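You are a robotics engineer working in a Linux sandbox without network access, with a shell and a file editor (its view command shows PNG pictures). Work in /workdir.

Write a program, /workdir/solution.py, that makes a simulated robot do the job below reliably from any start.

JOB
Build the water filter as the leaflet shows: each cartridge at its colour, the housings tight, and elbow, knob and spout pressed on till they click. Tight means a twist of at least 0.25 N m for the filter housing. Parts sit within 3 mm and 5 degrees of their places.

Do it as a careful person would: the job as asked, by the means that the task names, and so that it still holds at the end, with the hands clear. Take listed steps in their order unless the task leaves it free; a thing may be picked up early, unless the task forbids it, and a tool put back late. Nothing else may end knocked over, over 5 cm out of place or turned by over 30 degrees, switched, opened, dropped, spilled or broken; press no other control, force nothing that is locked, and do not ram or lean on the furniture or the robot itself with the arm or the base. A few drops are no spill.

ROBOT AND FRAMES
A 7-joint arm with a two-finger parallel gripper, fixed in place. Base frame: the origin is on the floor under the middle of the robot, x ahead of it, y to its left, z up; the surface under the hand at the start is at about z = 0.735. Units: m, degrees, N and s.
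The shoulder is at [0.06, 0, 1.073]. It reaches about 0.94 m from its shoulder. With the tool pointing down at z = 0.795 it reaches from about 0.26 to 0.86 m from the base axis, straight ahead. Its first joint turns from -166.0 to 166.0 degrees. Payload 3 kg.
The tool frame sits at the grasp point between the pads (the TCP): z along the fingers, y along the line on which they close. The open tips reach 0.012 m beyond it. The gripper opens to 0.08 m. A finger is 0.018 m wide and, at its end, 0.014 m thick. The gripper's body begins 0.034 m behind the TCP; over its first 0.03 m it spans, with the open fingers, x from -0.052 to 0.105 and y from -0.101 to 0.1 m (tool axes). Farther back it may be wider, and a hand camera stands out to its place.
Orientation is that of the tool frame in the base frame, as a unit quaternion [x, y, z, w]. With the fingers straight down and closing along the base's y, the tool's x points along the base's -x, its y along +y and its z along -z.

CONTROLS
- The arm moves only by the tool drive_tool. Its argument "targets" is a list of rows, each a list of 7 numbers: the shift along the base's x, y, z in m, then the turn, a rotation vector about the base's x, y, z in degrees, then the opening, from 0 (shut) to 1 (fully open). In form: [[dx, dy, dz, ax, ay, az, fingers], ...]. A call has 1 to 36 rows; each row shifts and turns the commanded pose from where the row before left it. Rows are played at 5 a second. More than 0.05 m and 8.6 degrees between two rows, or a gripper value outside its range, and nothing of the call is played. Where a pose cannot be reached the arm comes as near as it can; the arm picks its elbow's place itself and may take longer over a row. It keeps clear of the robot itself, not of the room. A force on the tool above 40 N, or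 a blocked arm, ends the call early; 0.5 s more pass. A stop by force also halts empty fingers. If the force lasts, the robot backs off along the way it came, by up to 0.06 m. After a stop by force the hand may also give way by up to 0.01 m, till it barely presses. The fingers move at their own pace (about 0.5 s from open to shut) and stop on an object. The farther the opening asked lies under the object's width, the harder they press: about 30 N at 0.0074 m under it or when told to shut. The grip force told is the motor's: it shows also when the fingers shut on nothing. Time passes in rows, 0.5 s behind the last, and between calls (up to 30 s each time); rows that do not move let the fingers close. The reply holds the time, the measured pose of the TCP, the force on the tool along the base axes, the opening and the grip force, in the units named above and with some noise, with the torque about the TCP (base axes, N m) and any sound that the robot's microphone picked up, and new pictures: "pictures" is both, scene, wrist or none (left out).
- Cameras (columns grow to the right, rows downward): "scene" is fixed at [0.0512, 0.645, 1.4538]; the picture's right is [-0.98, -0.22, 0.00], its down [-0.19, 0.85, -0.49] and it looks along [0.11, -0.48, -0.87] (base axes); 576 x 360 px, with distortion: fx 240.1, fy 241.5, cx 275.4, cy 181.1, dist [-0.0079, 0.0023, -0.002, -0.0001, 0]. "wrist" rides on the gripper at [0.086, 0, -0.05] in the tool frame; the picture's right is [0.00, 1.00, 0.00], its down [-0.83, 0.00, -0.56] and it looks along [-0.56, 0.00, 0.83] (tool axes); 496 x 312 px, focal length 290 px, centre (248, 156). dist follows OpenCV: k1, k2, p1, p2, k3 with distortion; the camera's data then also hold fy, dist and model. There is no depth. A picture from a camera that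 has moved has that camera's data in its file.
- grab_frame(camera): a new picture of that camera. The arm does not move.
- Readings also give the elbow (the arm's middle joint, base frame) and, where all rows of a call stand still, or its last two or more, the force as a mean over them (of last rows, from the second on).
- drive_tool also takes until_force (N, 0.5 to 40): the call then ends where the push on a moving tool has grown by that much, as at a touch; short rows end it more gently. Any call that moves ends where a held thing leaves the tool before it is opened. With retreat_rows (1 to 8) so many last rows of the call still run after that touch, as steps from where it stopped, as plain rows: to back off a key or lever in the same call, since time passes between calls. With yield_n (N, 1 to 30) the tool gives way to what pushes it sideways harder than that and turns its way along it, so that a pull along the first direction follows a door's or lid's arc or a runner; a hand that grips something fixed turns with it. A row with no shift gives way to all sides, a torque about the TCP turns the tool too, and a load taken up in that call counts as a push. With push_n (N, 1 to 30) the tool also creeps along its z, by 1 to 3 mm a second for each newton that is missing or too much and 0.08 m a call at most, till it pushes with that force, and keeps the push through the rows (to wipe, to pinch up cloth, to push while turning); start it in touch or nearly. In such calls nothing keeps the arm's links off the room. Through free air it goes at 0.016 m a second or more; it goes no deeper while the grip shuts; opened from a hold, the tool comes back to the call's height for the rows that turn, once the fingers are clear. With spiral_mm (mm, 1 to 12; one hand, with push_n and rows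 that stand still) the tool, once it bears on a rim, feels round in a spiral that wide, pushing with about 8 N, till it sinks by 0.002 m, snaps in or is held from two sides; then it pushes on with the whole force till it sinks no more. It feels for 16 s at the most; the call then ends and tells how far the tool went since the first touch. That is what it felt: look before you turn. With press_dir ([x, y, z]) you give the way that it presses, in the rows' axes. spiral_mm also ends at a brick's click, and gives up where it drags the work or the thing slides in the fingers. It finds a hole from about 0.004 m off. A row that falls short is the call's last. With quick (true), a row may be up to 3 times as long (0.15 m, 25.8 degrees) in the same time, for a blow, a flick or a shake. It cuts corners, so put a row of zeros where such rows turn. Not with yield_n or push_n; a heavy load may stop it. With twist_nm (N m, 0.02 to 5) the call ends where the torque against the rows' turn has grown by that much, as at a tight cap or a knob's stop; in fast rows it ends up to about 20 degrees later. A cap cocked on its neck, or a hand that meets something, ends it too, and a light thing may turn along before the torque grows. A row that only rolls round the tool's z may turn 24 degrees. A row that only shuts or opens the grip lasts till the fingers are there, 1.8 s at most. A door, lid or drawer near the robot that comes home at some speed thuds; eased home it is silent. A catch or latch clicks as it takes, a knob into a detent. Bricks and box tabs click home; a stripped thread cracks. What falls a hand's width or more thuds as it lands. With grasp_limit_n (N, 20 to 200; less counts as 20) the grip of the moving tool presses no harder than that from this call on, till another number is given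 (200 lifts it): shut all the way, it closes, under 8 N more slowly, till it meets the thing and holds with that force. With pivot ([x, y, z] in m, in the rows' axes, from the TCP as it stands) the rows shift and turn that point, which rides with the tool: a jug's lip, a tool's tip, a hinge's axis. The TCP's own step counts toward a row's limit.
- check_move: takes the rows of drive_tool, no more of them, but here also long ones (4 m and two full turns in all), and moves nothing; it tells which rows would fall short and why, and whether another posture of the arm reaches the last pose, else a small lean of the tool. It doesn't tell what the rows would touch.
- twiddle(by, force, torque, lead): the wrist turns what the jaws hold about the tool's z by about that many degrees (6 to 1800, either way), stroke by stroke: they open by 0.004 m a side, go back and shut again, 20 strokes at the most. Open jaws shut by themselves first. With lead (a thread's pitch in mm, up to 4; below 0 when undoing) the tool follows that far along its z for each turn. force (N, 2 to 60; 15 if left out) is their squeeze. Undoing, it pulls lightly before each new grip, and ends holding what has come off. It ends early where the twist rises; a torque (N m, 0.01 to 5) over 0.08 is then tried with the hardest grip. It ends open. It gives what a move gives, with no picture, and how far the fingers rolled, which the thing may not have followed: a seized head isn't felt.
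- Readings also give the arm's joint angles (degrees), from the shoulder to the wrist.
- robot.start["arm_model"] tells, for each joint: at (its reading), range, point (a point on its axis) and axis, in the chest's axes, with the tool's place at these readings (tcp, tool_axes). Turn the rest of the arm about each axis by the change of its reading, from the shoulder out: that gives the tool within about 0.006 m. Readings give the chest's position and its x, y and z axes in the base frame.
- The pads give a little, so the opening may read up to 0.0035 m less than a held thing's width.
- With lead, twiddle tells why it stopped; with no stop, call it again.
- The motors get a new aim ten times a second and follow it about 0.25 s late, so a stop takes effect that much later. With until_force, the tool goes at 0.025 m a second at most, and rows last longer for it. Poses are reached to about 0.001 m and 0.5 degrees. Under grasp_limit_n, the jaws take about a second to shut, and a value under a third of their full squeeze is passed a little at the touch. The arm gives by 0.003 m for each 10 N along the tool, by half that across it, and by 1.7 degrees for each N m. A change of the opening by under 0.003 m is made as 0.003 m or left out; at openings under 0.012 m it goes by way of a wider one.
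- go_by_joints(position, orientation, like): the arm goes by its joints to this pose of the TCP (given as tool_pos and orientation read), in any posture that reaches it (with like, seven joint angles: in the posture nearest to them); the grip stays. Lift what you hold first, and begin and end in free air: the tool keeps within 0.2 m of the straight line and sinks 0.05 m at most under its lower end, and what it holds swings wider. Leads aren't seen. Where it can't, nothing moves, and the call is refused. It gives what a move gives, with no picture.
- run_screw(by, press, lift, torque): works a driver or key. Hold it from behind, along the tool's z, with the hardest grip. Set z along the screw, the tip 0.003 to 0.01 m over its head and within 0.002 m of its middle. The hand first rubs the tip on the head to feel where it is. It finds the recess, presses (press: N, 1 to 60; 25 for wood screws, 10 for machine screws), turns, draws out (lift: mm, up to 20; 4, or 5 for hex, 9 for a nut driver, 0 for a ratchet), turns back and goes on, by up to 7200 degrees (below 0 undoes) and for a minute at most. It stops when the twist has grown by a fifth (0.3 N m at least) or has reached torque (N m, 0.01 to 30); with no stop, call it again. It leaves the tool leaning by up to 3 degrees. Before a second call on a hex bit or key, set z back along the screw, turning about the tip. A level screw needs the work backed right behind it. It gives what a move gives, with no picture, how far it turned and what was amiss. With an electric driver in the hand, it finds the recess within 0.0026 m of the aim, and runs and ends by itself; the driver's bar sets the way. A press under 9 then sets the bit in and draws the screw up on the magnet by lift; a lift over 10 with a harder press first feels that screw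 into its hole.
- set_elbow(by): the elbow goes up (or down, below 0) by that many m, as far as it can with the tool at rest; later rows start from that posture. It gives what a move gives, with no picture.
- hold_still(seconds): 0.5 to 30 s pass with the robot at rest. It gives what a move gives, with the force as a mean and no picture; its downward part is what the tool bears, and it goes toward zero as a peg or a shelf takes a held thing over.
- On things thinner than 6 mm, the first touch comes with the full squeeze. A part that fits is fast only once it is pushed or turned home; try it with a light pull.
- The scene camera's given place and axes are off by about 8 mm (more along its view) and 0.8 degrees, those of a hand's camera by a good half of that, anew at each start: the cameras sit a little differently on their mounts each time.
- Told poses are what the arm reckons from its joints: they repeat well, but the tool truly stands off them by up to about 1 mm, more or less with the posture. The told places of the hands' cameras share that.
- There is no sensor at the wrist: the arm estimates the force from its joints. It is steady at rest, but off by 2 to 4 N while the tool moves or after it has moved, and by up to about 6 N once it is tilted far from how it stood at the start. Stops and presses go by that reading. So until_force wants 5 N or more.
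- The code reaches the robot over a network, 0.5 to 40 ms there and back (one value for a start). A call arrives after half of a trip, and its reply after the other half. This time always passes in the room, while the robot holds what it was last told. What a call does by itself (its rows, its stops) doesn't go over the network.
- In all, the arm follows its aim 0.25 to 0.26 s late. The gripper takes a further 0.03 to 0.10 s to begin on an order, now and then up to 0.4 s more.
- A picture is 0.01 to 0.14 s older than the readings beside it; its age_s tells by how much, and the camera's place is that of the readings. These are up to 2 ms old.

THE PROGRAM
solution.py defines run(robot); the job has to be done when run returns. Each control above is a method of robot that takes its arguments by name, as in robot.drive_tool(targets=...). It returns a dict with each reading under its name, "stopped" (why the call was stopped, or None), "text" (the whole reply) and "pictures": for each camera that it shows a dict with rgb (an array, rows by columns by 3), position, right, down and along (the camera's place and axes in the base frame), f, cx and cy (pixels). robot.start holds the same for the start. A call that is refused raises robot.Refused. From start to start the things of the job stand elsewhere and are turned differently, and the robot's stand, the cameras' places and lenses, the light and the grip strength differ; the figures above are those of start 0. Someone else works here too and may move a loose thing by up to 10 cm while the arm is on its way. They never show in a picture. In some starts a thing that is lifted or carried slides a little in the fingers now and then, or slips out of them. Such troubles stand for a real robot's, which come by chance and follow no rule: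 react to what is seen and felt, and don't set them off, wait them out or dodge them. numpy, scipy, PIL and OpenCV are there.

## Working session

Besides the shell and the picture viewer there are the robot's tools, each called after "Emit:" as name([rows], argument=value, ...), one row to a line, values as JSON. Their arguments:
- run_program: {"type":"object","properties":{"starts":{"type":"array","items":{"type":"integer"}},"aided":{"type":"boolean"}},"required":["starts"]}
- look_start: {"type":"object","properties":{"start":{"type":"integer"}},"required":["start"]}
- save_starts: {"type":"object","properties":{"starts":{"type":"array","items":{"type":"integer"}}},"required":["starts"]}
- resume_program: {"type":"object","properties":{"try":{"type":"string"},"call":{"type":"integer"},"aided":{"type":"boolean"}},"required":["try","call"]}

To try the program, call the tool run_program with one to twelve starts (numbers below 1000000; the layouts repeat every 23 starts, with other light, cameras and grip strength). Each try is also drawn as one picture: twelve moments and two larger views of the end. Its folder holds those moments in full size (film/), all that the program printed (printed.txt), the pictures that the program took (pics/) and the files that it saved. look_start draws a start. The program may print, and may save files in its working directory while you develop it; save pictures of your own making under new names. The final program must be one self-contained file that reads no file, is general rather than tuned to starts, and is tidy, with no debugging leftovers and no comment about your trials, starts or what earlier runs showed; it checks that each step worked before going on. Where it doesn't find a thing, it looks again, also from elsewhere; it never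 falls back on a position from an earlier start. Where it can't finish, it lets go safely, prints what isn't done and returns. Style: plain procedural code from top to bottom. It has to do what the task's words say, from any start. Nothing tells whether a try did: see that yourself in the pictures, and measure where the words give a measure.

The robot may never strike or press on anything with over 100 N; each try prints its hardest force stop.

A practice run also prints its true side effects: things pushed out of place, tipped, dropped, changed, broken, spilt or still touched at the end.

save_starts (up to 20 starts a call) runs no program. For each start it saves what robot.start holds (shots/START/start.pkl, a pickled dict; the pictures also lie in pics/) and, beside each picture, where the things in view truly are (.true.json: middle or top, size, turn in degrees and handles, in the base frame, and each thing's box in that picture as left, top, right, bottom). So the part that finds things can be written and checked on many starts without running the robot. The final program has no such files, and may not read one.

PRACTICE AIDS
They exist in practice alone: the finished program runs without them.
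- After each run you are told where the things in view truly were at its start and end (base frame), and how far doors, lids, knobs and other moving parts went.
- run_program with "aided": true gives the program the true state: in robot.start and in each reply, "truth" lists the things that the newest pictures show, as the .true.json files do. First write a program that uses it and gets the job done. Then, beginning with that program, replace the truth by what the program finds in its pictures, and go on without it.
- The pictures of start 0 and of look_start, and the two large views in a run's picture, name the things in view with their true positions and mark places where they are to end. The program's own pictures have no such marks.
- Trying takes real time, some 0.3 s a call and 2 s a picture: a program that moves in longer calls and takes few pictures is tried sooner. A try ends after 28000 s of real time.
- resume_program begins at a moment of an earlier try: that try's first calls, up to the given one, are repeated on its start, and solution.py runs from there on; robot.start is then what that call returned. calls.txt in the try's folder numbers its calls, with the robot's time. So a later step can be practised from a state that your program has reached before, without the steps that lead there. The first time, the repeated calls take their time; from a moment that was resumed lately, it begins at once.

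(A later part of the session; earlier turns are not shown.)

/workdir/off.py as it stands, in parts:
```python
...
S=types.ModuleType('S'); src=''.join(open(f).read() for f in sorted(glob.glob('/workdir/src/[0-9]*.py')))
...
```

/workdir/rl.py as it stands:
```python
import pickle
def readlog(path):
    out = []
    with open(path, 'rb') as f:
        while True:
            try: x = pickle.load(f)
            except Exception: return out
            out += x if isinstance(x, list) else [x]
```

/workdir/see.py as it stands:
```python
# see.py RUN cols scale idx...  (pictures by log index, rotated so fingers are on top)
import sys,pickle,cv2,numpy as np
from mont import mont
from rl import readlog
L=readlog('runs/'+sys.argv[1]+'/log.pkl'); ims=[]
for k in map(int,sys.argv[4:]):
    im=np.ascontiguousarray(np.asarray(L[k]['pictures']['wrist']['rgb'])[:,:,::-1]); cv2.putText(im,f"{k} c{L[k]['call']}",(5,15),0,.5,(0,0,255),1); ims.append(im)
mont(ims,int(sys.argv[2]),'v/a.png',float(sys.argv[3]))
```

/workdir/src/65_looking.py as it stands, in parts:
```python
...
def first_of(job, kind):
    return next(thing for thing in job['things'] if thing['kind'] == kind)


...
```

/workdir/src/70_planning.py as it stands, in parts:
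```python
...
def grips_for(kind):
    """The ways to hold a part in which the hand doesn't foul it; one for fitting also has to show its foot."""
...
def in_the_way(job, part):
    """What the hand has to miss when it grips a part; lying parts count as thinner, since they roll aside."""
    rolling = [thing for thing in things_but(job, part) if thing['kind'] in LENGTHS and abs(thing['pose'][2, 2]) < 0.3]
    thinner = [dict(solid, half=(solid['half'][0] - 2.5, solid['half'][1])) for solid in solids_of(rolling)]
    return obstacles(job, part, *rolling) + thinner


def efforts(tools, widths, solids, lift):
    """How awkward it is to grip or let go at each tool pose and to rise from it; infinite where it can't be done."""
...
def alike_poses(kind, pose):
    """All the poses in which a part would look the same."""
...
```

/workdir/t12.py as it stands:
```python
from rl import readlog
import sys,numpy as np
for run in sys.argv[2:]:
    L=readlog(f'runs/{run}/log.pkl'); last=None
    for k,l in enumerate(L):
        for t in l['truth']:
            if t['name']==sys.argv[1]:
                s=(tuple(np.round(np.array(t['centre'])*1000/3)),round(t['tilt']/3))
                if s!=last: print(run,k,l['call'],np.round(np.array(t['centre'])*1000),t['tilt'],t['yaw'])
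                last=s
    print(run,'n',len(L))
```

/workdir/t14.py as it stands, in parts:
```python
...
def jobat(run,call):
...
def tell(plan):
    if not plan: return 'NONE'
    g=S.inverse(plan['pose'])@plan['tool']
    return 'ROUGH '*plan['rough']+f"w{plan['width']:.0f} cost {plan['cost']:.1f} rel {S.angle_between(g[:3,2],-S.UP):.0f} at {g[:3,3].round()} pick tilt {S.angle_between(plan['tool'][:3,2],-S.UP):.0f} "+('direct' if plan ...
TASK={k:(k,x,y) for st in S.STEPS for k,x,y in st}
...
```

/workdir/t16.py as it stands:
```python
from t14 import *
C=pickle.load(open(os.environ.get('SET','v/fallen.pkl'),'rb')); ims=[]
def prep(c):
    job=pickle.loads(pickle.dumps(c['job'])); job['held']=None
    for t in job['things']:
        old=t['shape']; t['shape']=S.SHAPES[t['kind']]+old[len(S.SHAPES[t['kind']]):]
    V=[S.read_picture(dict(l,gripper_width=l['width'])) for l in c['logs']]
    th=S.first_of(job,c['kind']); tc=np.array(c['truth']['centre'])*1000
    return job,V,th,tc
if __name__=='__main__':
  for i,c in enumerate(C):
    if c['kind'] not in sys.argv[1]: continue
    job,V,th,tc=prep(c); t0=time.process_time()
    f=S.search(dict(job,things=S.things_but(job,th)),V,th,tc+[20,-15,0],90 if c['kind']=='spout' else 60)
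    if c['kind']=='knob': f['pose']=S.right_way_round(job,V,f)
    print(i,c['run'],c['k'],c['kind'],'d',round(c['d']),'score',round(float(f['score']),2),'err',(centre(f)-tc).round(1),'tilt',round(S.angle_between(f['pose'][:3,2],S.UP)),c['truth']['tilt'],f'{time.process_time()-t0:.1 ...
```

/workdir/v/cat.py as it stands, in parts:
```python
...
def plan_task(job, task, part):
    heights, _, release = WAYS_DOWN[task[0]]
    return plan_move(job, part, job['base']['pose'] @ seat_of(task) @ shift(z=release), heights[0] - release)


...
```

```bash
cd /workdir; awk '/elbow/{f=1} f' runs/038_start53/out.txt | grep -n "" | sed -n '1,400p' | grep -A70 "('elbow'" | cut -c1-200 | head -130; python3 t12.py 'inlet elbow' 038_start53
```

```text
2:[616 p157] ('elbow', -157, 0) at [591. 286. 763.] up1.00 err [ 0.51 -0.15  0.4 ] yaw -0.2 tilt 0/0 w26 cost 5.3 tilt -20 h 24 yaw 10 direct
3:   still_there 0.64 0.1 [-0.27  0.16  0.  ]
4:   gripped 25.1 42.2
5:   [call 624 drive_tool stopped: stopped in row 8: the held thing left the tool; the commanded pose is now the measured one] [0.5931, 0.3155, 0.8933] [-3.6, 43.6, 46.0, 93.7, -38.7, 76.9, -152.5]
6:   [call 624 heard thud]
7:!! line_up: not got there elbow 624
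8:!! insert failed elbow 624
9:!! dropped elbow 624
10:   likeliest base 60 [0.34, 0.35] at [642. 498. 764.] moved [ 0.21 -0.48  0.  ]
11:   likeliest elbow 60 [0.33, 0.0] at [569. 269. 760.] moved [-25.7  -45.41  -2.3 ]
12:   likeliest elbow 60 [0.32, 0.47] at [569. 269. 760.] moved [0.25 0.37 0.11]
13:[645 p167] ('elbow', -157, 0) at [569. 269. 760.] up-0.03 err [-0.3  -0.04  0.8 ] yaw -177.0 tilt 92/90 ROUGH w28 cost 3.6 tilt 107 h 14 yaw -180 stop [596.  26. 749.] up -0.03
14:   still_there 0.67 0.15 [-0.02 -0.11  0.  ]
15:   gripped 24.6 42.0
16:   lower 34.3 [0.32 0.19] [-2.1, -0.2, -1.1] 
17:   measure_grip [0.48 0.84] gain 0.09 [0.15 0.   0.37] [-0.03  0.15  0.02] ERR [ 0.7  0.1 -0.1] tilt 91/90
18:   lower 8.3 [ 0.76 -0.11] [-2.1, 0.2, -1.0] 
19:   lower -0.2 [-0.04 -0.11] [-3.0, -1.6, 0.6] stopped in row 6: the force on the tool changed by as much as was asked; the commanded pose now lies on the row's line, as far along as the tool got
20:   likeliest elbow 60 [0.39, 0.52] at [581.  30. 748.] moved [0.1  0.12 0.24]
21:[667 p173] ('elbow', -157, 0) at [581.  30. 748.] up-0.02 err [-0.34 -0.06  0.75] yaw 156.2 tilt 91/90 ROUGH w28 cost 3.6 tilt 106 h 14 yaw -181 stop [154. 520. 749.] up -0.02
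22:   still_there 0.71 0.17 [-0.36  0.15  0.  ]
23:   gripped 24.6 41.7
24:   lower 35.0 [ 0.26 -0.01] [-2.4, -1.9, 0.3] 
25:   measure_grip [0.67 0.72] gain 0.14 [ 0.08  0.01 -0.31] [0.   0.38 0.02] ERR [0.2 0.1 0.4] tilt 91/90
26:   lower 7.5 [0.14 0.15] [-0.7, -0.1, -0.5] 
27:   lower 0.3 [0.43 0.49] [-0.8, 0.2, 1.3] stopped in row 7: the force on the tool changed by as much as was asked; the commanded pose now lies on the row's line, as far along as the tool got
28:   likeliest elbow 60 [0.3, 0.45] at [152. 505. 748.] moved [ 0.82  0.14 -0.3 ]
29:[689 p179] ('elbow', -157, 0) at [152. 505. 748.] up-0.02 err [ 0.14 -0.35  0.76] yaw 155.4 tilt 91/90 ROUGH w28 cost 3.6 tilt 106 h 14 yaw -181 stop [596.  27. 749.] up -0.02
30:   still_there 0.69 0.17 [-0.18 -0.44  0.  ]
31:   gripped 24.6 41.6
32:   lower 35.1 [-0.23 -0.61] [-4.0, 0.0, 0.7] 
33:   measure_grip [0.52 0.8 ] gain 0.09 [ 0.2   0.02 -0.33] [0.01 0.56 0.03] ERR [ 0.3 -0.6  0.5] tilt 91/90
34:   lower 8.4 [0.31 0.55] [-2.0, 1.8, -1.5] 
35:   lower 3.5 [1.11 0.35] [-2.6, -0.4, -1.6] stopped in row 5: the force on the tool changed by as much as was asked; the commanded pose now lies on the row's line, as far along as the tool got
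36:   likeliest elbow 60 [0.38, 0.51] at [581.  30. 748.] moved [-1.06 -0.21 -3.67]
37:[711 p185] ('elbow', -157, 0) at [581.  30. 748.] up-0.01 err [-0.31  0.02  0.6 ] yaw 152.1 tilt 91/90 ROUGH w28 cost 3.6 tilt 106 h 14 yaw -180 stop [154. 520. 748.] up -0.01
38:   still_there 0.67 0.17 [0.05 0.04 0.  ]
39:   gripped 24.6 42.3
40:   lower 34.6 [0.33 0.43] [0.1, 1.2, -0.1] 
41:   measure_grip [0.36 0.78] gain 0.38 [-0.37 -0.06  2.52] [0.03 1.22 0.05] ERR [ 0.5 -0.6  1.2] tilt 90/89
42:   lower 7.8 [ 0.22 -0.13] [-0.5, 0.3, -1.1] 
43:   lower 1.2 [-0.64  0.56] [-1.4, -0.2, 0.3] stopped in row 5: the force on the tool changed by as much as was asked; the commanded pose now lies on the row's line, as far along as the tool got
44:   likeliest elbow 60 [0.26, 0.44] at [151. 506. 748.] moved [ 0.09  0.65 -1.11]
45:[733 p191] ('elbow', -157, 0) at [151. 506. 748.] up-0.02 err [0.44 0.22 0.75] yaw 151.3 tilt 91/90 ROUGH w26 cost 3.4 tilt 106 h 14 yaw -181 stop [596.  27. 749.] up -0.02
46:   still_there 0.7 0.17 [-0.05 -0.24  0.  ]
47:   gripped 24.6 42.2
48:   lower 35.9 [ 0.02 -0.38] [-2.7, -0.7, -1.1] 
49:   measure_grip [0.57 0.72] gain 0.1 [ 0.09  0.07 -0.36] [0.02 0.51 0.06] ERR [-0.3 -0.2  0.3] tilt 91/90
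50:   lower 8.1 [0.55 0.49] [-1.7, -0.8, -0.7] 
51:   lower 0.6 [0.25 0.39] [-1.1, -2.1, -1.0] stopped in row 6: the force on the tool changed by as much as was asked; the commanded pose now lies on the row's line, as far along as the tool got
52:   likeliest elbow 60 [0.39, 0.54] at [581.  30. 748.] moved [-0.18 -0.48 -0.53]
53:[755 p197] ('elbow', -157, 0) at [581.  30. 748.] up-0.02 err [-0.32 -0.2   0.72] yaw 155.3 tilt 91/90 ROUGH w28 cost 3.6 tilt 106 h 14 yaw -181 stop [154. 520. 749.] up -0.02
54:   still_there 0.69 0.16 [-0.3   0.28  0.  ]
55:   gripped 24.6 42.5
56:   lower 35.4 [0.08 0.66] [-2.1, 0.2, -1.0] 
57:   measure_grip [0.41 0.75] gain 0.15 [-0.1  -0.04  0.03] [-0.02  0.07 -0.02] ERR [ 0.2 -0.4  0.2] tilt 91/90
58:   lower 8.2 [0.75 0.14] [-0.5, -0.6, 0.3] 
59:   lower -0.2 [0.83 0.54] [0.0, 0.8, 0.5] stopped in row 7: the force on the tool changed by as much as was asked; the commanded pose now lies on the row's line, as far along as the tool got
60:   likeliest elbow 60 [0.27, 0.43] at [152. 505. 748.] moved [-0.37  0.06  0.31]
61:[777 p203] ('elbow', -157, 0) at [152. 505. 748.] up-0.03 err [ 0.45 -0.41  0.78] yaw 152.5 tilt 91/90 ROUGH w26 cost 3.4 tilt 106 h 14 yaw -181 stop [596.  27. 749.] up -0.03
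62:   still_there 0.71 0.17 [-0.27 -0.07  0.  ]
63:   gripped 24.6 42.0
64:   lower 34.4 [-0.28 -0.07] [-1.4, -2.7, 0.2] 
65:   measure_grip [0.5  0.85] gain 0.08 [ 0.17 -0.04 -0.22] [-0.    0.55  0.01] ERR [ 0.1 -0.1  0.8] tilt 91/90
66:   lower 8.2 [-0.15  0.34] [-1.6, -0.9, -0.7] 
67:   lower 0.4 [ 0.55 -0.06] [-2.1, 0.2, 1.3] stopped in row 7: the force on the tool changed by as much as was asked; the commanded pose now lies on the row's line, as far along as the tool got
68:   likeliest elbow 60 [0.37, 0.49] at [582.  30. 748.] moved [ 0.04  0.15 -0.45]
69:[799 p209] ('elbow', -157, 0) at [582.  30. 748.] up-0.02 err [ 0.2  -0.01  0.72] yaw 166.1 tilt 91/90 ROUGH w26 cost 3.4 tilt 106 h 14 yaw -180 stop [154. 520. 749.] up -0.02
70:   still_there 0.72 0.17 [-0.45  0.16  0.  ]
71:   gripped 24.6 42.1
72:   lower 34.5 [0.55 0.32] [-2.3, 0.3, 1.3] 
73:   measure_grip [0.56 0.86] gain 0.11 [-0.27 -0.05  0.14] [ 0.01 -0.45 -0.03] ERR [ 0.5 -0.4  0.1] tilt 92/90
74:   lower 8.1 [-0.21  0.47] [-1.0, -0.1, -0.6] 
75:   lower -0.6 [-0.41 -0.03] [-1.1, -1.7, -0.5] stopped in row 7: the force on the tool changed by as much as was asked; the commanded pose now lies on the row's line, as far along as the tool got
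76:   likeliest elbow 60 [0.32, 0.48] at [151. 504. 748.] moved [-0.09 -0.17  0.49]
77:[821 p215] ('elbow', -157, 0) at [151. 504. 748.] up-0.00 err [ 0.32 -0.06  0.61] yaw 97.9 tilt 90/90 ROUGH w26 cost 3.5 tilt 105 h 14 yaw -181 stop [596.  27. 748.] up -0.00
78:   still_there 0.72 0.17 [-0.04 -0.03  0.  ]
79:   gripped 24.6 42.8
80:   lower 34.8 [0.45 0.76] [-0.3, -1.6, 0.0] 
81:   measure_grip [0.76 0.8 ] gain 0.1 [ 0.19 -0.08 -0.42] [-0.05  0.62 -0.01] ERR [ 0.2 -0.4  1.1] tilt 89/90
82:   lower 8.0 [0.54 0.07] [0.2, -1.7, -2.6] 
83:   lower 0.9 [ 0.24 -0.03] [-1.0, -1.3, -0.7] stopped in row 6: the force on the tool changed by as much as was asked; the commanded pose now lies on the row's line, as far along as the tool got
84:   likeliest elbow 60 [0.38, 0.52] at [582.  30. 748.] moved [ 0.13  0.46 -0.66]
85:[843 p221] ('elbow', -157, 0) at [582.  30. 748.] up-0.02 err [0.   0.36 0.64] yaw 142.4 tilt 91/90 ROUGH w26 cost 3.4 tilt 106 h 14 yaw -181 stop [154. 520. 748.] up -0.02
86:   still_there 0.7 0.17 [0.01 0.03 0.  ]
87:   gripped 24.6 41.9
88:   lower 34.6 [0.63 0.37] [-1.3, -1.7, -0.2] 
89:   measure_grip [0.5 0.7] gain 0.19 [-0.38  0.03  0.28] [ 0.04 -0.62 -0.  ] ERR [-0.3 -0.4 -0. ] tilt 92/90
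90:   lower 8.4 [0.48 0.09] [-1.1, -2.1, 1.0] 
91:   lower -0.9 [-0.1   0.26] [-0.9, -1.1, 0.6] stopped in row 8: the force on the tool changed by as much as was asked; the commanded pose now lies on the row's line, as far along as the tool got
92:   likeliest elbow 60 [0.34, 0.49] at [151. 504. 748.] moved [ 0.38 -0.49  0.69]
93:[865 p227] ('elbow', -157, 0) at [151. 504. 748.] up-0.00 err [ 0.21 -0.11  0.52] yaw 104.9 tilt 90/90 ROUGH w26 cost 3.5 tilt 105 h 14 yaw -181 stop [596.  27. 748.] up -0.00
94:   still_there 0.68 0.16 [ 0.14 -0.39  0.  ]
95:   gripped 24.6 41.4
96:   lower 35.8 [-0.32  0.49] [-1.1, -1.1, -0.2] 
97:   measure_grip [0.75 0.7 ] gain 0.06 [ 0.13  0.02 -0.31] [0.02 0.45 0.05] ERR [ 0.3 -0.4  0.6] tilt 90/90
98:   lower 8.3 [-0.22 -0.18] [-0.8, -1.2, -0.5] 
99:   lower 0.4 [ 0.78 -0.08] [-1.9, -1.4, 0.8] stopped in row 6: the force on the tool changed by as much as was asked; the commanded pose now lies on the row's line, as far along as the tool got
100:   likeliest elbow 60 [0.37, 0.47] at [581.  29. 748.] moved [-0.58 -0.37 -0.07]
101:[887 p233] ('elbow', -157, 0) at [581.  29. 748.] up-0.02 err [-0.21 -0.54  0.77] yaw 176.7 tilt 91/90 ROUGH w28 cost 3.6 tilt 106 h 14 yaw -180 stop [154. 520. 749.] up -0.02
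102:   still_there 0.7 0.17 [-0.45  0.21  0.  ]
103:   gripped 24.6 41.8
104:   lower 35.0 [-0.5   0.26] [-2.6, -0.6, -0.1] 
105:   measure_grip [0.57 0.75] gain 0.05 [0.27 0.03 0.03] [0.02 0.42 0.03] ERR [ 0.3 -0.   0.1] tilt 91/90
106:   lower 7.7 [-0.31  0.28] [-0.9, -0.6, 0.6] 
107:   lower 0.6 [-0.21  0.68] [-3.3, -1.4, 1.0] stopped in row 7: the force on the tool changed by as much as was asked; the commanded pose now lies on the row's line, as far along as the tool got
108:   likeliest elbow 60 [0.31, 0.46] at [151. 505. 748.] moved [ 0.38  0.1  -0.51]
109:[909 p239] ('elbow', -157, 0) at [151. 505. 748.] up-0.03 err [ 0.16 -0.23  0.79] yaw 166.1 tilt 92/90 ROUGH w28 cost 3.6 tilt 107 h 14 yaw -180 stop [596.  27. 749.] up -0.03
110:   still_there 0.66 0.16 [-0.01 -0.15  0.  ]
111:   gripped 24.6 41.9
112:   lower 35.5 [-0.19  0.28] [-1.1, -1.3, 0.6] 
113:   measure_grip [0.48 0.61] gain 0.09 [-0.15  0.04  0.12] [ 0.02 -0.35  0.01] ERR [ 0.4  0.2 -0.3] tilt 92/90
114:   lower 7.9 [ 0.36 -0.  ] [-1.3, -0.1, -2.4] 
115:   lower -0.8 [0.26 0.53] [-0.9, -1.6, 0.0] stopped in row 6: the force on the tool changed by as much as was asked; the commanded pose now lies on the row's line, as far along as the tool got
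116:   likeliest elbow 60 [0.37, 0.51] at [581.  30. 748.] moved [-0.46 -0.32  0.58]
117:[931 p245] ('elbow', -157, 0) at [581.  30. 748.] up-0.02 err [-0.58  0.09  0.64] yaw 154.2 tilt 91/90 ROUGH w26 cost 3.4 tilt 106 h 14 yaw -181 stop [154. 520. 748.] up -0.02
118:   still_there 0.67 0.17 [-0.05 -0.28  0.  ]
119:   gripped 24.6 41.9
120:   lower 35.0 [-0.35 -0.24] [-0.9, -0.5, -0.6] 
121:   measure_grip [0.45 0.72] gain 0.14 [-0.22 -0.09  0.07] [-0.04 -0.13 -0.05] ERR [ 0.  -0.1 -0.3] tilt 91/90
122:   lower 8.6 [0.19 0.14] [-1.1, -0.7, 0.5] 
123:   lower -0.4 [0.47 0.64] [-2.0, -1.9, 0.7] stopped in row 8: the force on the tool changed by as much as was asked; the commanded pose now lies on the row's line, as far along as the tool got
124:   likeliest elbow 60 [0.15, 0.43] at [151. 505. 748.] moved [-0.22 -0.27  0.63]
125:[953 p251] ('elbow', -157, 0) at [151. 505. 748.] up-0.02 err [0.23 0.38 0.81] yaw 159.1 tilt 91/90 ROUGH w26 cost 3.4 tilt 106 h 14 yaw -181 stop [596.  27. 749.] up -0.02
126:   still_there 0.69 0.18 [-0.14 -0.31  0.  ]
127:   gripped 24.6 42.1
128:   lower 35.5 [-0.54 -0.01] [-0.8, -0.9, -0.7] 
129:   measure_grip [0.54 0.82] gain 0.08 [-0.32 -0.1  -0.2 ] [-0.01 -0.21 -0.05] ERR [ 0.3 -0.3 -0.4] tilt 91/90
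130:   lower 8.0 [0.39 0.3 ] [-1.5, -1.8, -2.0] 
131:   lower -0.5 [0.29 0.4 ] [-2.0, -1.0, 1.9] stopped in row 6: the force on the tool changed by as much as was asked; the commanded pose now lies on the row's line, as far along as the tool got
038_start53 0 2 [594. 290. 763.] 0 -135.0
038_start53 158 629 [569. 269. 765.] 90 -134.0
038_start53 168 654 [580.  30. 799.] 90 83.0
038_start53 169 656 [580.  30. 788.] 90 84.0
038_start53 170 663 [581.  30. 753.] 90 168.0
038_start53 174 676 [151. 504. 799.] 90 -11.0
038_start53 175 678 [151. 504. 789.] 90 -1.0
038_start53 176 685 [152. 505. 753.] 90 -102.0
038_start53 180 698 [580.  30. 798.] 90 -115.0
038_start53 181 700 [580.  30. 789.] 90 -97.0
038_start53 182 707 [581.  30. 753.] 90 170.0
038_start53 186 720 [151. 504. 795.] 89 -93.0
038_start53 187 722 [151. 505. 785.] 89 -91.0
038_start53 188 729 [150. 505. 753.] 90 -100.0
038_start53 192 742 [580.  30. 799.] 90 -100.0
038_start53 193 744 [581.  30. 790.] 90 -100.0
038_start53 194 751 [581.  30. 753.] 90 170.0
038_start53 198 764 [152. 504. 799.] 90 178.0
038_start53 199 766 [151. 505. 789.] 90 170.0
038_start53 200 773 [151. 505. 753.] 90 -98.0
038_start53 204 786 [581.  30. 798.] 90 -43.0
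038_start53 205 788 [580.  30. 788.] 90 -43.0
038_start53 206 795 [581.  30. 753.] 90 170.0
038_start53 210 808 [151. 504. 798.] 90 -149.0
038_start53 211 810 [151. 505. 788.] 90 -71.0
038_start53 212 817 [150. 504. 753.] 90 -100.0
038_start53 216 830 [580.  30. 798.] 90 92.0
038_start53 217 832 [581.  31. 788.] 90 92.0
038_start53 218 839 [581.  30. 753.] 90 170.0
038_start53 222 852 [151. 504. 799.] 90 -33.0
038_start53 223 854 [152. 505. 788.] 90 -9.0
038_start53 224 861 [151. 504. 753.] 90 -100.0
038_start53 228 874 [581.  30. 799.] 90 -99.0
038_start53 229 876 [580.  31. 789.] 90 -99.0
038_start53 230 883 [581.  30. 753.] 90 170.0
038_start53 234 896 [151. 504. 799.] 90 -12.0
038_start53 235 898 [150. 504. 789.] 90 -12.0
038_start53 236 905 [151. 505. 753.] 90 -100.0
038_start53 240 918 [581.  30. 799.] 90 -100.0
038_start53 241 920 [580.  30. 789.] 90 -100.0
038_start53 242 927 [581.  30. 753.] 90 161.0
038_start53 246 940 [152. 504. 799.] 90 176.0
038_start53 247 942 [151. 504. 789.] 90 180.0
038_start53 248 949 [151. 504. 753.] 90 -100.0
038_start53 252 962 [580.  30. 798.] 90 83.0
038_start53 253 964 [580.  30. 790.] 90 83.0
038_start53 254 971 [581.  31. 753.] 90 170.0
038_start53 258 984 [151. 504. 797.] 89 -108.0
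038_start53 259 986 [151. 504. 786.] 90 -57.0
038_start53 260 992 [152. 503. 753.] 90 -100.0
038_start53 264 1005 [580.  31. 798.] 90 -155.0
038_start53 265 1007 [581.  30. 789.] 90 -155.0
038_start53 266 1014 [582.  30. 753.] 90 170.0
038_start53 270 1027 [151. 505. 799.] 90 -177.0
038_start53 271 1029 [151. 504. 788.] 90 -177.0
038_start53 272 1036 [151. 504. 753.] 90 -100.0
038_start53 276 1049 [580.  30. 798.] 90 -93.0
038_start53 277 1051 [581.  30. 789.] 90 68.0
038_start53 278 1058 [581.  30. 753.] 90 169.0
038_start53 282 1071 [151. 504. 799.] 90 180.0
038_start53 283 1073 [151. 504. 789.] 90 -176.0
038_start53 284 1080 [151. 504. 753.] 90 -105.0
038_start53 288 1093 [580.  30. 798.] 90 -177.0
038_start53 289 1095 [580.  30. 789.] 90 74.0
038_start53 290 1102 [581.  30. 753.] 90 170.0
038_start53 294 1115 [151. 504. 799.] 90 165.0
038_start53 295 1117 [151. 504. 789.] 90 165.0
038_start53 296 1124 [151. 504. 753.] 90 -100.0
038_start53 300 1137 [581.  30. 798.] 90 12.0
038_start53 301 1139 [581.  30. 788.] 90 -76.0
038_start53 302 1146 [582.  30. 753.] 90 170.0
038_start53 306 1159 [150. 504. 798.] 90 -142.0
038_start53 307 1161 [151. 504. 789.] 90 149.0
038_start53 308 1168 [151. 504. 753.] 90 -100.0
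038_start53 312 1181 [581.  30. 799.] 90 -93.0
038_start53 313 1183 [581.  30. 789.] 90 -93.0
038_start53 314 1190 [581.  30. 753.] 90 170.0
038_start53 318 1203 [152. 504. 799.] 90 -145.0
038_start53 319 1205 [151. 504. 788.] 90 -18.0
038_start53 320 1212 [151. 504. 753.] 90 -100.0
038_start53 324 1225 [581.  30. 799.] 90 -93.0
038_start53 325 1227 [581.  30. 789.] 90 -93.0
038_start53 326 1234 [581.  30. 753.] 90 170.0
038_start53 330 1247 [151. 504. 798.] 90 175.0
038_start53 331 1249 [152. 504. 789.] 90 175.0
038_start53 332 1256 [151. 504. 753.] 90 -103.0
038_start53 336 1269 [580.  30. 798.] 90 -8.0
038_start53 337 1271 [580.  31. 789.] 90 72.0
038_start53 338 1278 [581.  30. 753.] 90 170.0
038_start53 342 1294 [334. 383. 751.] 180 47.0
038_start53 352 1321 [151. 510. 795.] 106 -90.0
038_start53 353 1323 [150. 510. 786.] 106 -90.0
038_start53 n 354
```

```bash
cd /workdir && grep -A200 "('spout'" runs/038_start52/out.txt | cut -c1-220 | head -90
```

```text
[634 p162] ('spout', 157, 24) at [870. 305. 847.] up0.99 err [ 0.45  0.84 -0.21] yaw -0.1 tilt 6/6 w10 cost 0.4 tilt -15 h 165 yaw 90 direct
   still_there 0.73 0.26 [ 0.4   0.15 -0.  ]
   gripped 9.1 41.6
   lower 27.9 [0.13 0.99] [-0.1, -0.4, -0.7] 
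   measure_grip [0.63 0.61] gain 0.06 [-2.58 -0.04  0.15] [ 0.02 -0.73 -0.03] ERR [ 2.5  2.7 13.3] tilt 1/0
   base_seen 0.81 [-0.01 -0.02  0.05] [-0.    0.    0.01]
   stub 0.4 [0.6  0.24 0.  ]
   lower 14.6 [0.16 0.11] [0.5, -0.7, 0.1] stopped in row 11: the force on the tool changed by as much as was asked; the commanded pose now lies on the row's line, as far along as the tool got
   lower 14.7 [-0.16  0.93] [-0.3, -1.1, -0.3] stopped in row 9: the force on the tool changed by as much as was asked; the commanded pose now lies on the row's line, as far along as the tool got
   lower 13.7 [-0.35 -0.9 ] [0.6, -0.9, 0.9] stopped in row 10: the force on the tool changed by as much as was asked; the commanded pose now lies on the row's line, as far along as the tool got
   lower 14.6 [1.52 0.4 ] [0.2, -0.3, 0.5] stopped in row 10: the force on the tool changed by as much as was asked; the commanded pose now lies on the row's line, as far along as the tool got
   lower 14.3 [-0.06  0.91] [0.3, 0.3, 0.0] stopped in row 9: the force on the tool changed by as much as was asked; the commanded pose now lies on the row's line, as far along as the tool got
   lower 14.5 [-0.71 -0.42] [0.6, -0.6, 1.1] stopped in row 9: the force on the tool changed by as much as was asked; the commanded pose now lies on the row's line, as far along as the tool got
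   lower 13.7 [ 0.18 -0.48] [0.8, 0.9, 0.5] stopped in row 10: the force on the tool changed by as much as was asked; the commanded pose now lies on the row's line, as far along as the tool got
   lower 14.5 [-0.09  0.01] [-0.4, -0.4, 1.5] stopped in row 9: the force on the tool changed by as much as was asked; the commanded pose now lies on the row's line, as far along as the tool got
   lower 13.9 [ 0.25 -0.02] [0.3, 0.7, 1.3] stopped in row 10: the force on the tool changed by as much as was asked; the commanded pose now lies on the row's line, as far along as the tool got
   lower 14.5 [-0.44 -0.35] [0.3, 1.0, 0.4] stopped in row 9: the force on the tool changed by as much as was asked; the commanded pose now lies on the row's line, as far along as the tool got
   lower 14.2 [0.57 0.37] [-0.4, 0.1, -0.1] stopped in row 10: the force on the tool changed by as much as was asked; the commanded pose now lies on the row's line, as far along as the tool got
   lower 15.3 [0.3  0.12] [0.2, -0.3, 0.9] stopped in row 9: the force on the tool changed by as much as was asked; the commanded pose now lies on the row's line, as far along as the tool got
   lower 13.5 [0.21 0.35] [0.3, -0.8, 0.9] stopped in row 10: the force on the tool changed by as much as was asked; the commanded pose now lies on the row's line, as far along as the tool got
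!! insert failed spout 683
   lower 30.4 [1.09 0.35] [-1.1, -0.3, 4.1] 
   measure_grip [0.67 0.63] gain 0.14 [-2.59 -0.1   0.18] [ 0.01 -0.75 -0.14] ERR [ 1.1  1.  13.1] tilt 1/2
   stub 0.5 [-0.54 -0.03 -0.  ]
   lower 30.1 [ 1.56 -0.18] [-0.4, -0.1, 1.2] stopped in row 4: the force on the tool changed by as much as was asked; the commanded pose now lies on the row's line, as far along as the tool got
   lower 30.3 [ 1.41 -0.05] [1.0, -0.4, 0.2] stopped in row 4: the force on the tool changed by as much as was asked; the commanded pose now lies on the row's line, as far along as the tool got
   lower 13.6 [ 0.27 -0.69] [0.6, 0.7, 1.4] stopped in row 11: the force on the tool changed by as much as was asked; the commanded pose now lies on the row's line, as far along as the tool got
   lower 14.2 [0.21 1.06] [0.3, 0.4, 1.2] stopped in row 10: the force on the tool changed by as much as was asked; the commanded pose now lies on the row's line, as far along as the tool got
   lower 14.3 [0.72 0.74] [1.2, -0.5, 0.4] stopped in row 10: the force on the tool changed by as much as was asked; the commanded pose now lies on the row's line, as far along as the tool got
   lower 14.5 [ 0.31 -0.86] [-0.5, -0.1, 1.1] stopped in row 9: the force on the tool changed by as much as was asked; the commanded pose now lies on the row's line, as far along as the tool got
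   lower 13.6 [ 0.55 -0.42] [0.7, -0.5, 1.3] stopped in row 10: the force on the tool changed by as much as was asked; the commanded pose now lies on the row's line, as far along as the tool got
   lower 14.4 [ 0.25 -0.19] [0.7, 0.0, 0.1] stopped in row 10: the force on the tool changed by as much as was asked; the commanded pose now lies on the row's line, as far along as the tool got
   lower 13.8 [0.54 0.18] [-0.1, -0.6, 0.2] stopped in row 10: the force on the tool changed by as much as was asked; the commanded pose now lies on the row's line, as far along as the tool got
   lower 14.3 [ 0.34 -0.34] [-0.4, 0.9, 1.0] stopped in row 10: the force on the tool changed by as much as was asked; the commanded pose now lies on the row's line, as far along as the tool got
   lower 14.0 [0.65 0.93] [1.0, -0.4, 0.7] stopped in row 10: the force on the tool changed by as much as was asked; the commanded pose now lies on the row's line, as far along as the tool got
   lower 15.0 [-0.07  0.19] [0.5, -0.6, 0.8] stopped in row 9: the force on the tool changed by as much as was asked; the commanded pose now lies on the row's line, as far along as the tool got
   lower 13.2 [ 0.11 -0.46] [0.6, -0.6, 1.1] stopped in row 10: the force on the tool changed by as much as was asked; the commanded pose now lies on the row's line, as far along as the tool got
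!! insert failed spout 726
   lower 30.0 [ 0.92 -0.14] [-0.5, -0.3, 3.2] 
   measure_grip [0.69 0.66] gain 0.07 [-1.79  0.03  0.3 ] [-0.01 -0.49 -0.06] ERR [ 0.5  0.3 13.5] tilt 1/2
   stub 0.55 [-0.33 -0.2  -0.  ]
   lower 29.2 [-0.28 -1.28] [-0.2, 0.0, 0.6] stopped in row 4: the force on the tool changed by as much as was asked; the commanded pose now lies on the row's line, as far along as the tool got
   lower 29.4 [0.04 0.16] [-0.2, -0.2, 0.6] stopped in row 5: the force on the tool changed by as much as was asked; the commanded pose now lies on the row's line, as far along as the tool got
   lower 29.3 [ 0.41 -0.48] [0.1, -1.3, -1.0] stopped in row 4: the force on the tool changed by as much as was asked; the commanded pose now lies on the row's line, as far along as the tool got
   lower 29.5 [1.2  0.91] [0.1, -2.1, 0.1] stopped in row 4: the force on the tool changed by as much as was asked; the commanded pose now lies on the row's line, as far along as the tool got
   lower 29.6 [1.93 0.12] [0.2, -0.6, -0.4] stopped in row 4: the force on the tool changed by as much as was asked; the commanded pose now lies on the row's line, as far along as the tool got
   lower 30.1 [0.26 0.35] [0.7, -0.1, 0.0] stopped in row 4: the force on the tool changed by as much as was asked; the commanded pose now lies on the row's line, as far along as the tool got
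   lower 29.2 [0.24 0.2 ] [0.3, 0.1, -0.2] stopped in row 4: the force on the tool changed by as much as was asked; the commanded pose now lies on the row's line, as far along as the tool got
   lower 29.4 [-0.61 -0.9 ] [-0.1, 0.1, 1.1] stopped in row 4: the force on the tool changed by as much as was asked; the commanded pose now lies on the row's line, as far along as the tool got
   lower 29.4 [0.71 0.63] [0.6, 1.5, 1.6] stopped in row 4: the force on the tool changed by as much as was asked; the commanded pose now lies on the row's line, as far along as the tool got
   lower 29.6 [ 0.26 -0.9 ] [0.3, -0.1, -0.2] stopped in row 5: the force on the tool changed by as much as was asked; the commanded pose now lies on the row's line, as far along as the tool got
   lower 29.1 [-1.04  0.2 ] [-0.1, 0.1, 0.0] stopped in row 4: the force on the tool changed by as much as was asked; the commanded pose now lies on the row's line, as far along as the tool got
   lower 29.6 [0.05 0.  ] [-0.8, -0.6, 0.7] stopped in row 4: the force on the tool changed by as much as was asked; the commanded pose now lies on the row's line, as far along as the tool got
   lower 28.8 [-0.61  0.63] [0.0, -1.5, 1.6] stopped in row 4: the force on the tool changed by as much as was asked; the commanded pose now lies on the row's line, as far along as the tool got
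!! insert failed spout 769
   lower 30.4 [0.28 0.22] [0.3, -0.7, -0.6] 
   measure_grip [0.55 0.61] gain 0.08 [-2.09  1.7   1.26] [-0.39 -0.17 -0.19] ERR [ 4.1  1.6 10.6] tilt 0/1
   lower 28.2 [-0.17  0.85] [-0.2, -0.2, 0.5] stopped in row 5: the force on the tool changed by as much as was asked; the commanded pose now lies on the row's line, as far along as the tool got
   lower 28.5 [0.33 1.31] [0.2, 0.1, 1.2] stopped in row 4: the force on the tool changed by as much as was asked; the commanded pose now lies on the row's line, as far along as the tool got
   lower 28.0 [ 0.33 -0.98] [0.3, 0.5, 0.8] stopped in row 4: the force on the tool changed by as much as was asked; the commanded pose now lies on the row's line, as far along as the tool got
   lower 28.0 [-0.13 -0.04] [0.5, 0.4, 0.5] stopped in row 4: the force on the tool changed by as much as was asked; the commanded pose now lies on the row's line, as far along as the tool got
   lower 11.2 [ 0.03 -0.  ] [0.1, -0.2, 0.5] stopped in row 11: the force on the tool changed by as much as was asked; the commanded pose now lies on the row's line, as far along as the tool got
   likeliest base 60 [0.05, 0.34] at [651. 498. 764.] moved [-0.08  0.14  0.  ]
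   likeliest spout 60 [0.34, 0.19, 0.43] at [873. 310. 846.] moved [ -3.6   -0.26 -10.2 ]
[803 p177] ('spout', 157, 24) at [873. 310. 846.] up1.00 err [ 0.57  1.01 -0.08] yaw 0.5 tilt 1/1 w10 cost 0.5 tilt -20 h 165 yaw 90 direct
   still_there 0.66 0.28 [-0.07 -0.14 -0.  ]
   gripped 9.5 41.4
   lower 28.4 [-0.05  0.46] [0.9, 0.6, -0.6] 
   measure_grip [0.85 0.82] gain 0.0 [-0.12  0.28  0.24] [-0.16 -0.03 -0.15] ERR [ 1.5  1.5 -0.4] tilt 0/0
   base_seen 0.88 [ 0.18 -0.29  0.05] [-0.   -0.    0.08]
   stub 0.4 [ 0.15 -0.34 -0.  ]
   lower 0.7 [ 0.77 -0.06] [0.7, -0.6, 1.9] stopped in row 17: the force on the tool changed by as much as was asked; the commanded pose now lies on the row's line, as far along as the tool got
   [call 817 heard snap]
   lower -0.4 [3.13 0.69] [1.5, -0.2, 1.8] stopped in row 15: the force on the tool changed by as much as was asked; the commanded pose now lies on the row's line, as far along as the tool got
   base_seen 0.84 [ 0.12 -0.06 -0.04] [ 0.   -0.   -0.01]
   inspect [0.71 0.64 0.53] 0.1 [ 0.32  0.15 -1.13] [ 0.02 -0.16  0.2 ]
The water filter is built.
```

```bash
cd /workdir && cat t20.py t24.py; cat > t26.py <<'EOF'
from t14 import *
job=jobat('038_start53',667); part=S.first_of(job,'elbow')
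print(part['pose'].round(2))
solids=S.in_the_way(job,part); g=S.grips_for('elbow')
pick=S.efforts(S.alike_poses('elbow',part['pose'])[:,None]@g['pose'],g['width'],solids,40)[0]
print(np.isfinite(pick).sum(),len(pick))
for k in np.argsort(pick)[:20]:
    p=g['pose'][k]; print(round(pick[k],2),g['width'][k],g['final'][k],p[:3,3].round(),p[:3,2].round(2),p[:3,1].round(2))
print(tell(S.plan_task(job,TASK['elbow'],part)))
EOF
python3 t26.py; python3 see.py 038_start53 3 1 170 171 172 173 174 175
```

```text
from t16 import *
for i,c in enumerate(C):
    if c["kind"] not in sys.argv[1] or c["d"]>float(sys.argv[2]) or (sys.argv[3:] and str(i) not in sys.argv[3:]): continue
    job,V,th,tc=prep(c); job['survey']=jobat(c['run'],min(int(f.split('job')[-1][:-4]) for f in glob.glob(f"runs/{c['run']}/job*.pkl")))['survey']
    job['things']=[t for t in job['things'] if t is th or not t['failures']]
    f=S.search(dict(job,things=S.things_but(job,th)),V,th,tc+[20,-15,0],90)
    th['pose']=S.right_way_round(job,V,f) if c['kind']=='knob' else f['pose']; th['misses']=[]
    t0=time.process_time(); plan=S.plan_task(job,TASK[c['kind']],th)
    print(i,c['run'],c['kind'],tc.round(),c['truth']['tilt'],tell(plan),f'{time.process_time()-t0:.1f}s',flush=True)
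import re,sys,glob
for run in sys.argv[2:]:
    txt=open(run+'/out.txt').read().splitlines(); cur=None
    for l in txt:
        m=re.match(r"\[(\d+) p(\d+)\] \('(\w+)'.*?up(\S+) .*?(w\d+ cost.*)",l)
        if m: cur=m
        elif l.startswith('   measure_grip') and cur and cur[3] in sys.argv[1].split(',') and 'stop' in cur[5]:
            e=re.search(r'ERR (\[.*?\]) tilt (\d+)/(\d+)',l)
            if e: print(run[5:],cur[1],cur[3],cur[4],re.search(r'tilt \S+ h \S+',cur[5])[0],'found',re.search(r'\[.*?\]',l)[0],e[1],e[2],e[3], '<<<<' if abs(int(e[2])-int(e[3]))>4 else '')
[[  0.02  -0.22  -0.98 596.4 ]
 [ -0.01  -0.98   0.22  26.41]
 [ -1.     0.01  -0.02 748.62]
 [  0.     0.     0.     1.  ]]
12 754
1.05 31.0 False [-4. -3. 16.] [ 0.87  0.5  -0.  ] [0. 0. 1.]
1.2 31.0 False [-5. -1. 16.] [ 0.97  0.26 -0.  ] [0. 0. 1.]
1.21 26.0 False [-3.  0.  2.] [ 0.77 -0.    0.64] [-0. -1.  0.]
1.51 31.0 False [-4.  2. 16.] [ 0.87 -0.5   0.  ] [-0. -0. -1.]
1.84 31.0 False [-5.  0. 16.] [ 1. -0.  0.] [0. 0. 1.]
1.96 31.0 False [-4. -4. 16.] [ 0.71  0.71 -0.  ] [0. 0. 1.]
2.0 31.0 False [-4.  4. 16.] [ 0.71 -0.71  0.  ] [-0. -0. -1.]
2.02 31.0 False [-4.  3. 16.] [ 0.87 -0.5   0.  ] [0. 0. 1.]
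2.13 31.0 False [-5.  1. 16.] [ 0.97 -0.26 -0.  ] [-0. -0. -1.]
2.14 31.0 False [-5. -0. 16.] [ 1.  0. -0.] [-0. -0. -1.]
2.26 31.0 False [-5.  1. 16.] [ 0.97 -0.26  0.  ] [0. 0. 1.]
2.49 26.0 False [-3.  0.  2.] [ 0.64 -0.    0.77] [-0. -1.  0.]
inf 31.0 False [ 0. -5. 16.] [ 0.  1. -0.] [-0. -0. -1.]
inf 31.0 False [-1. -5. 16.] [ 0.26  0.97 -0.  ] [-0. -0. -1.]
inf 31.0 False [-2. -4. 16.] [ 0.5   0.87 -0.  ] [-0. -0. -1.]
inf 31.0 False [-4. -4. 16.] [ 0.71  0.71 -0.  ] [-0. -0. -1.]
inf 31.0 False [-4. -3. 16.] [ 0.87  0.5  -0.  ] [-0. -0. -1.]
inf 31.0 False [-5. -1. 16.] [ 0.97  0.26 -0.  ] [-0. -0. -1.]
inf 31.0 False [-3. -4. 16.] [ 0.5   0.87 -0.  ] [0. 0. 1.]
inf 31.0 False [-1. -5. 16.] [ 0.26  0.97 -0.  ] [0. 0. 1.]
NONE
```

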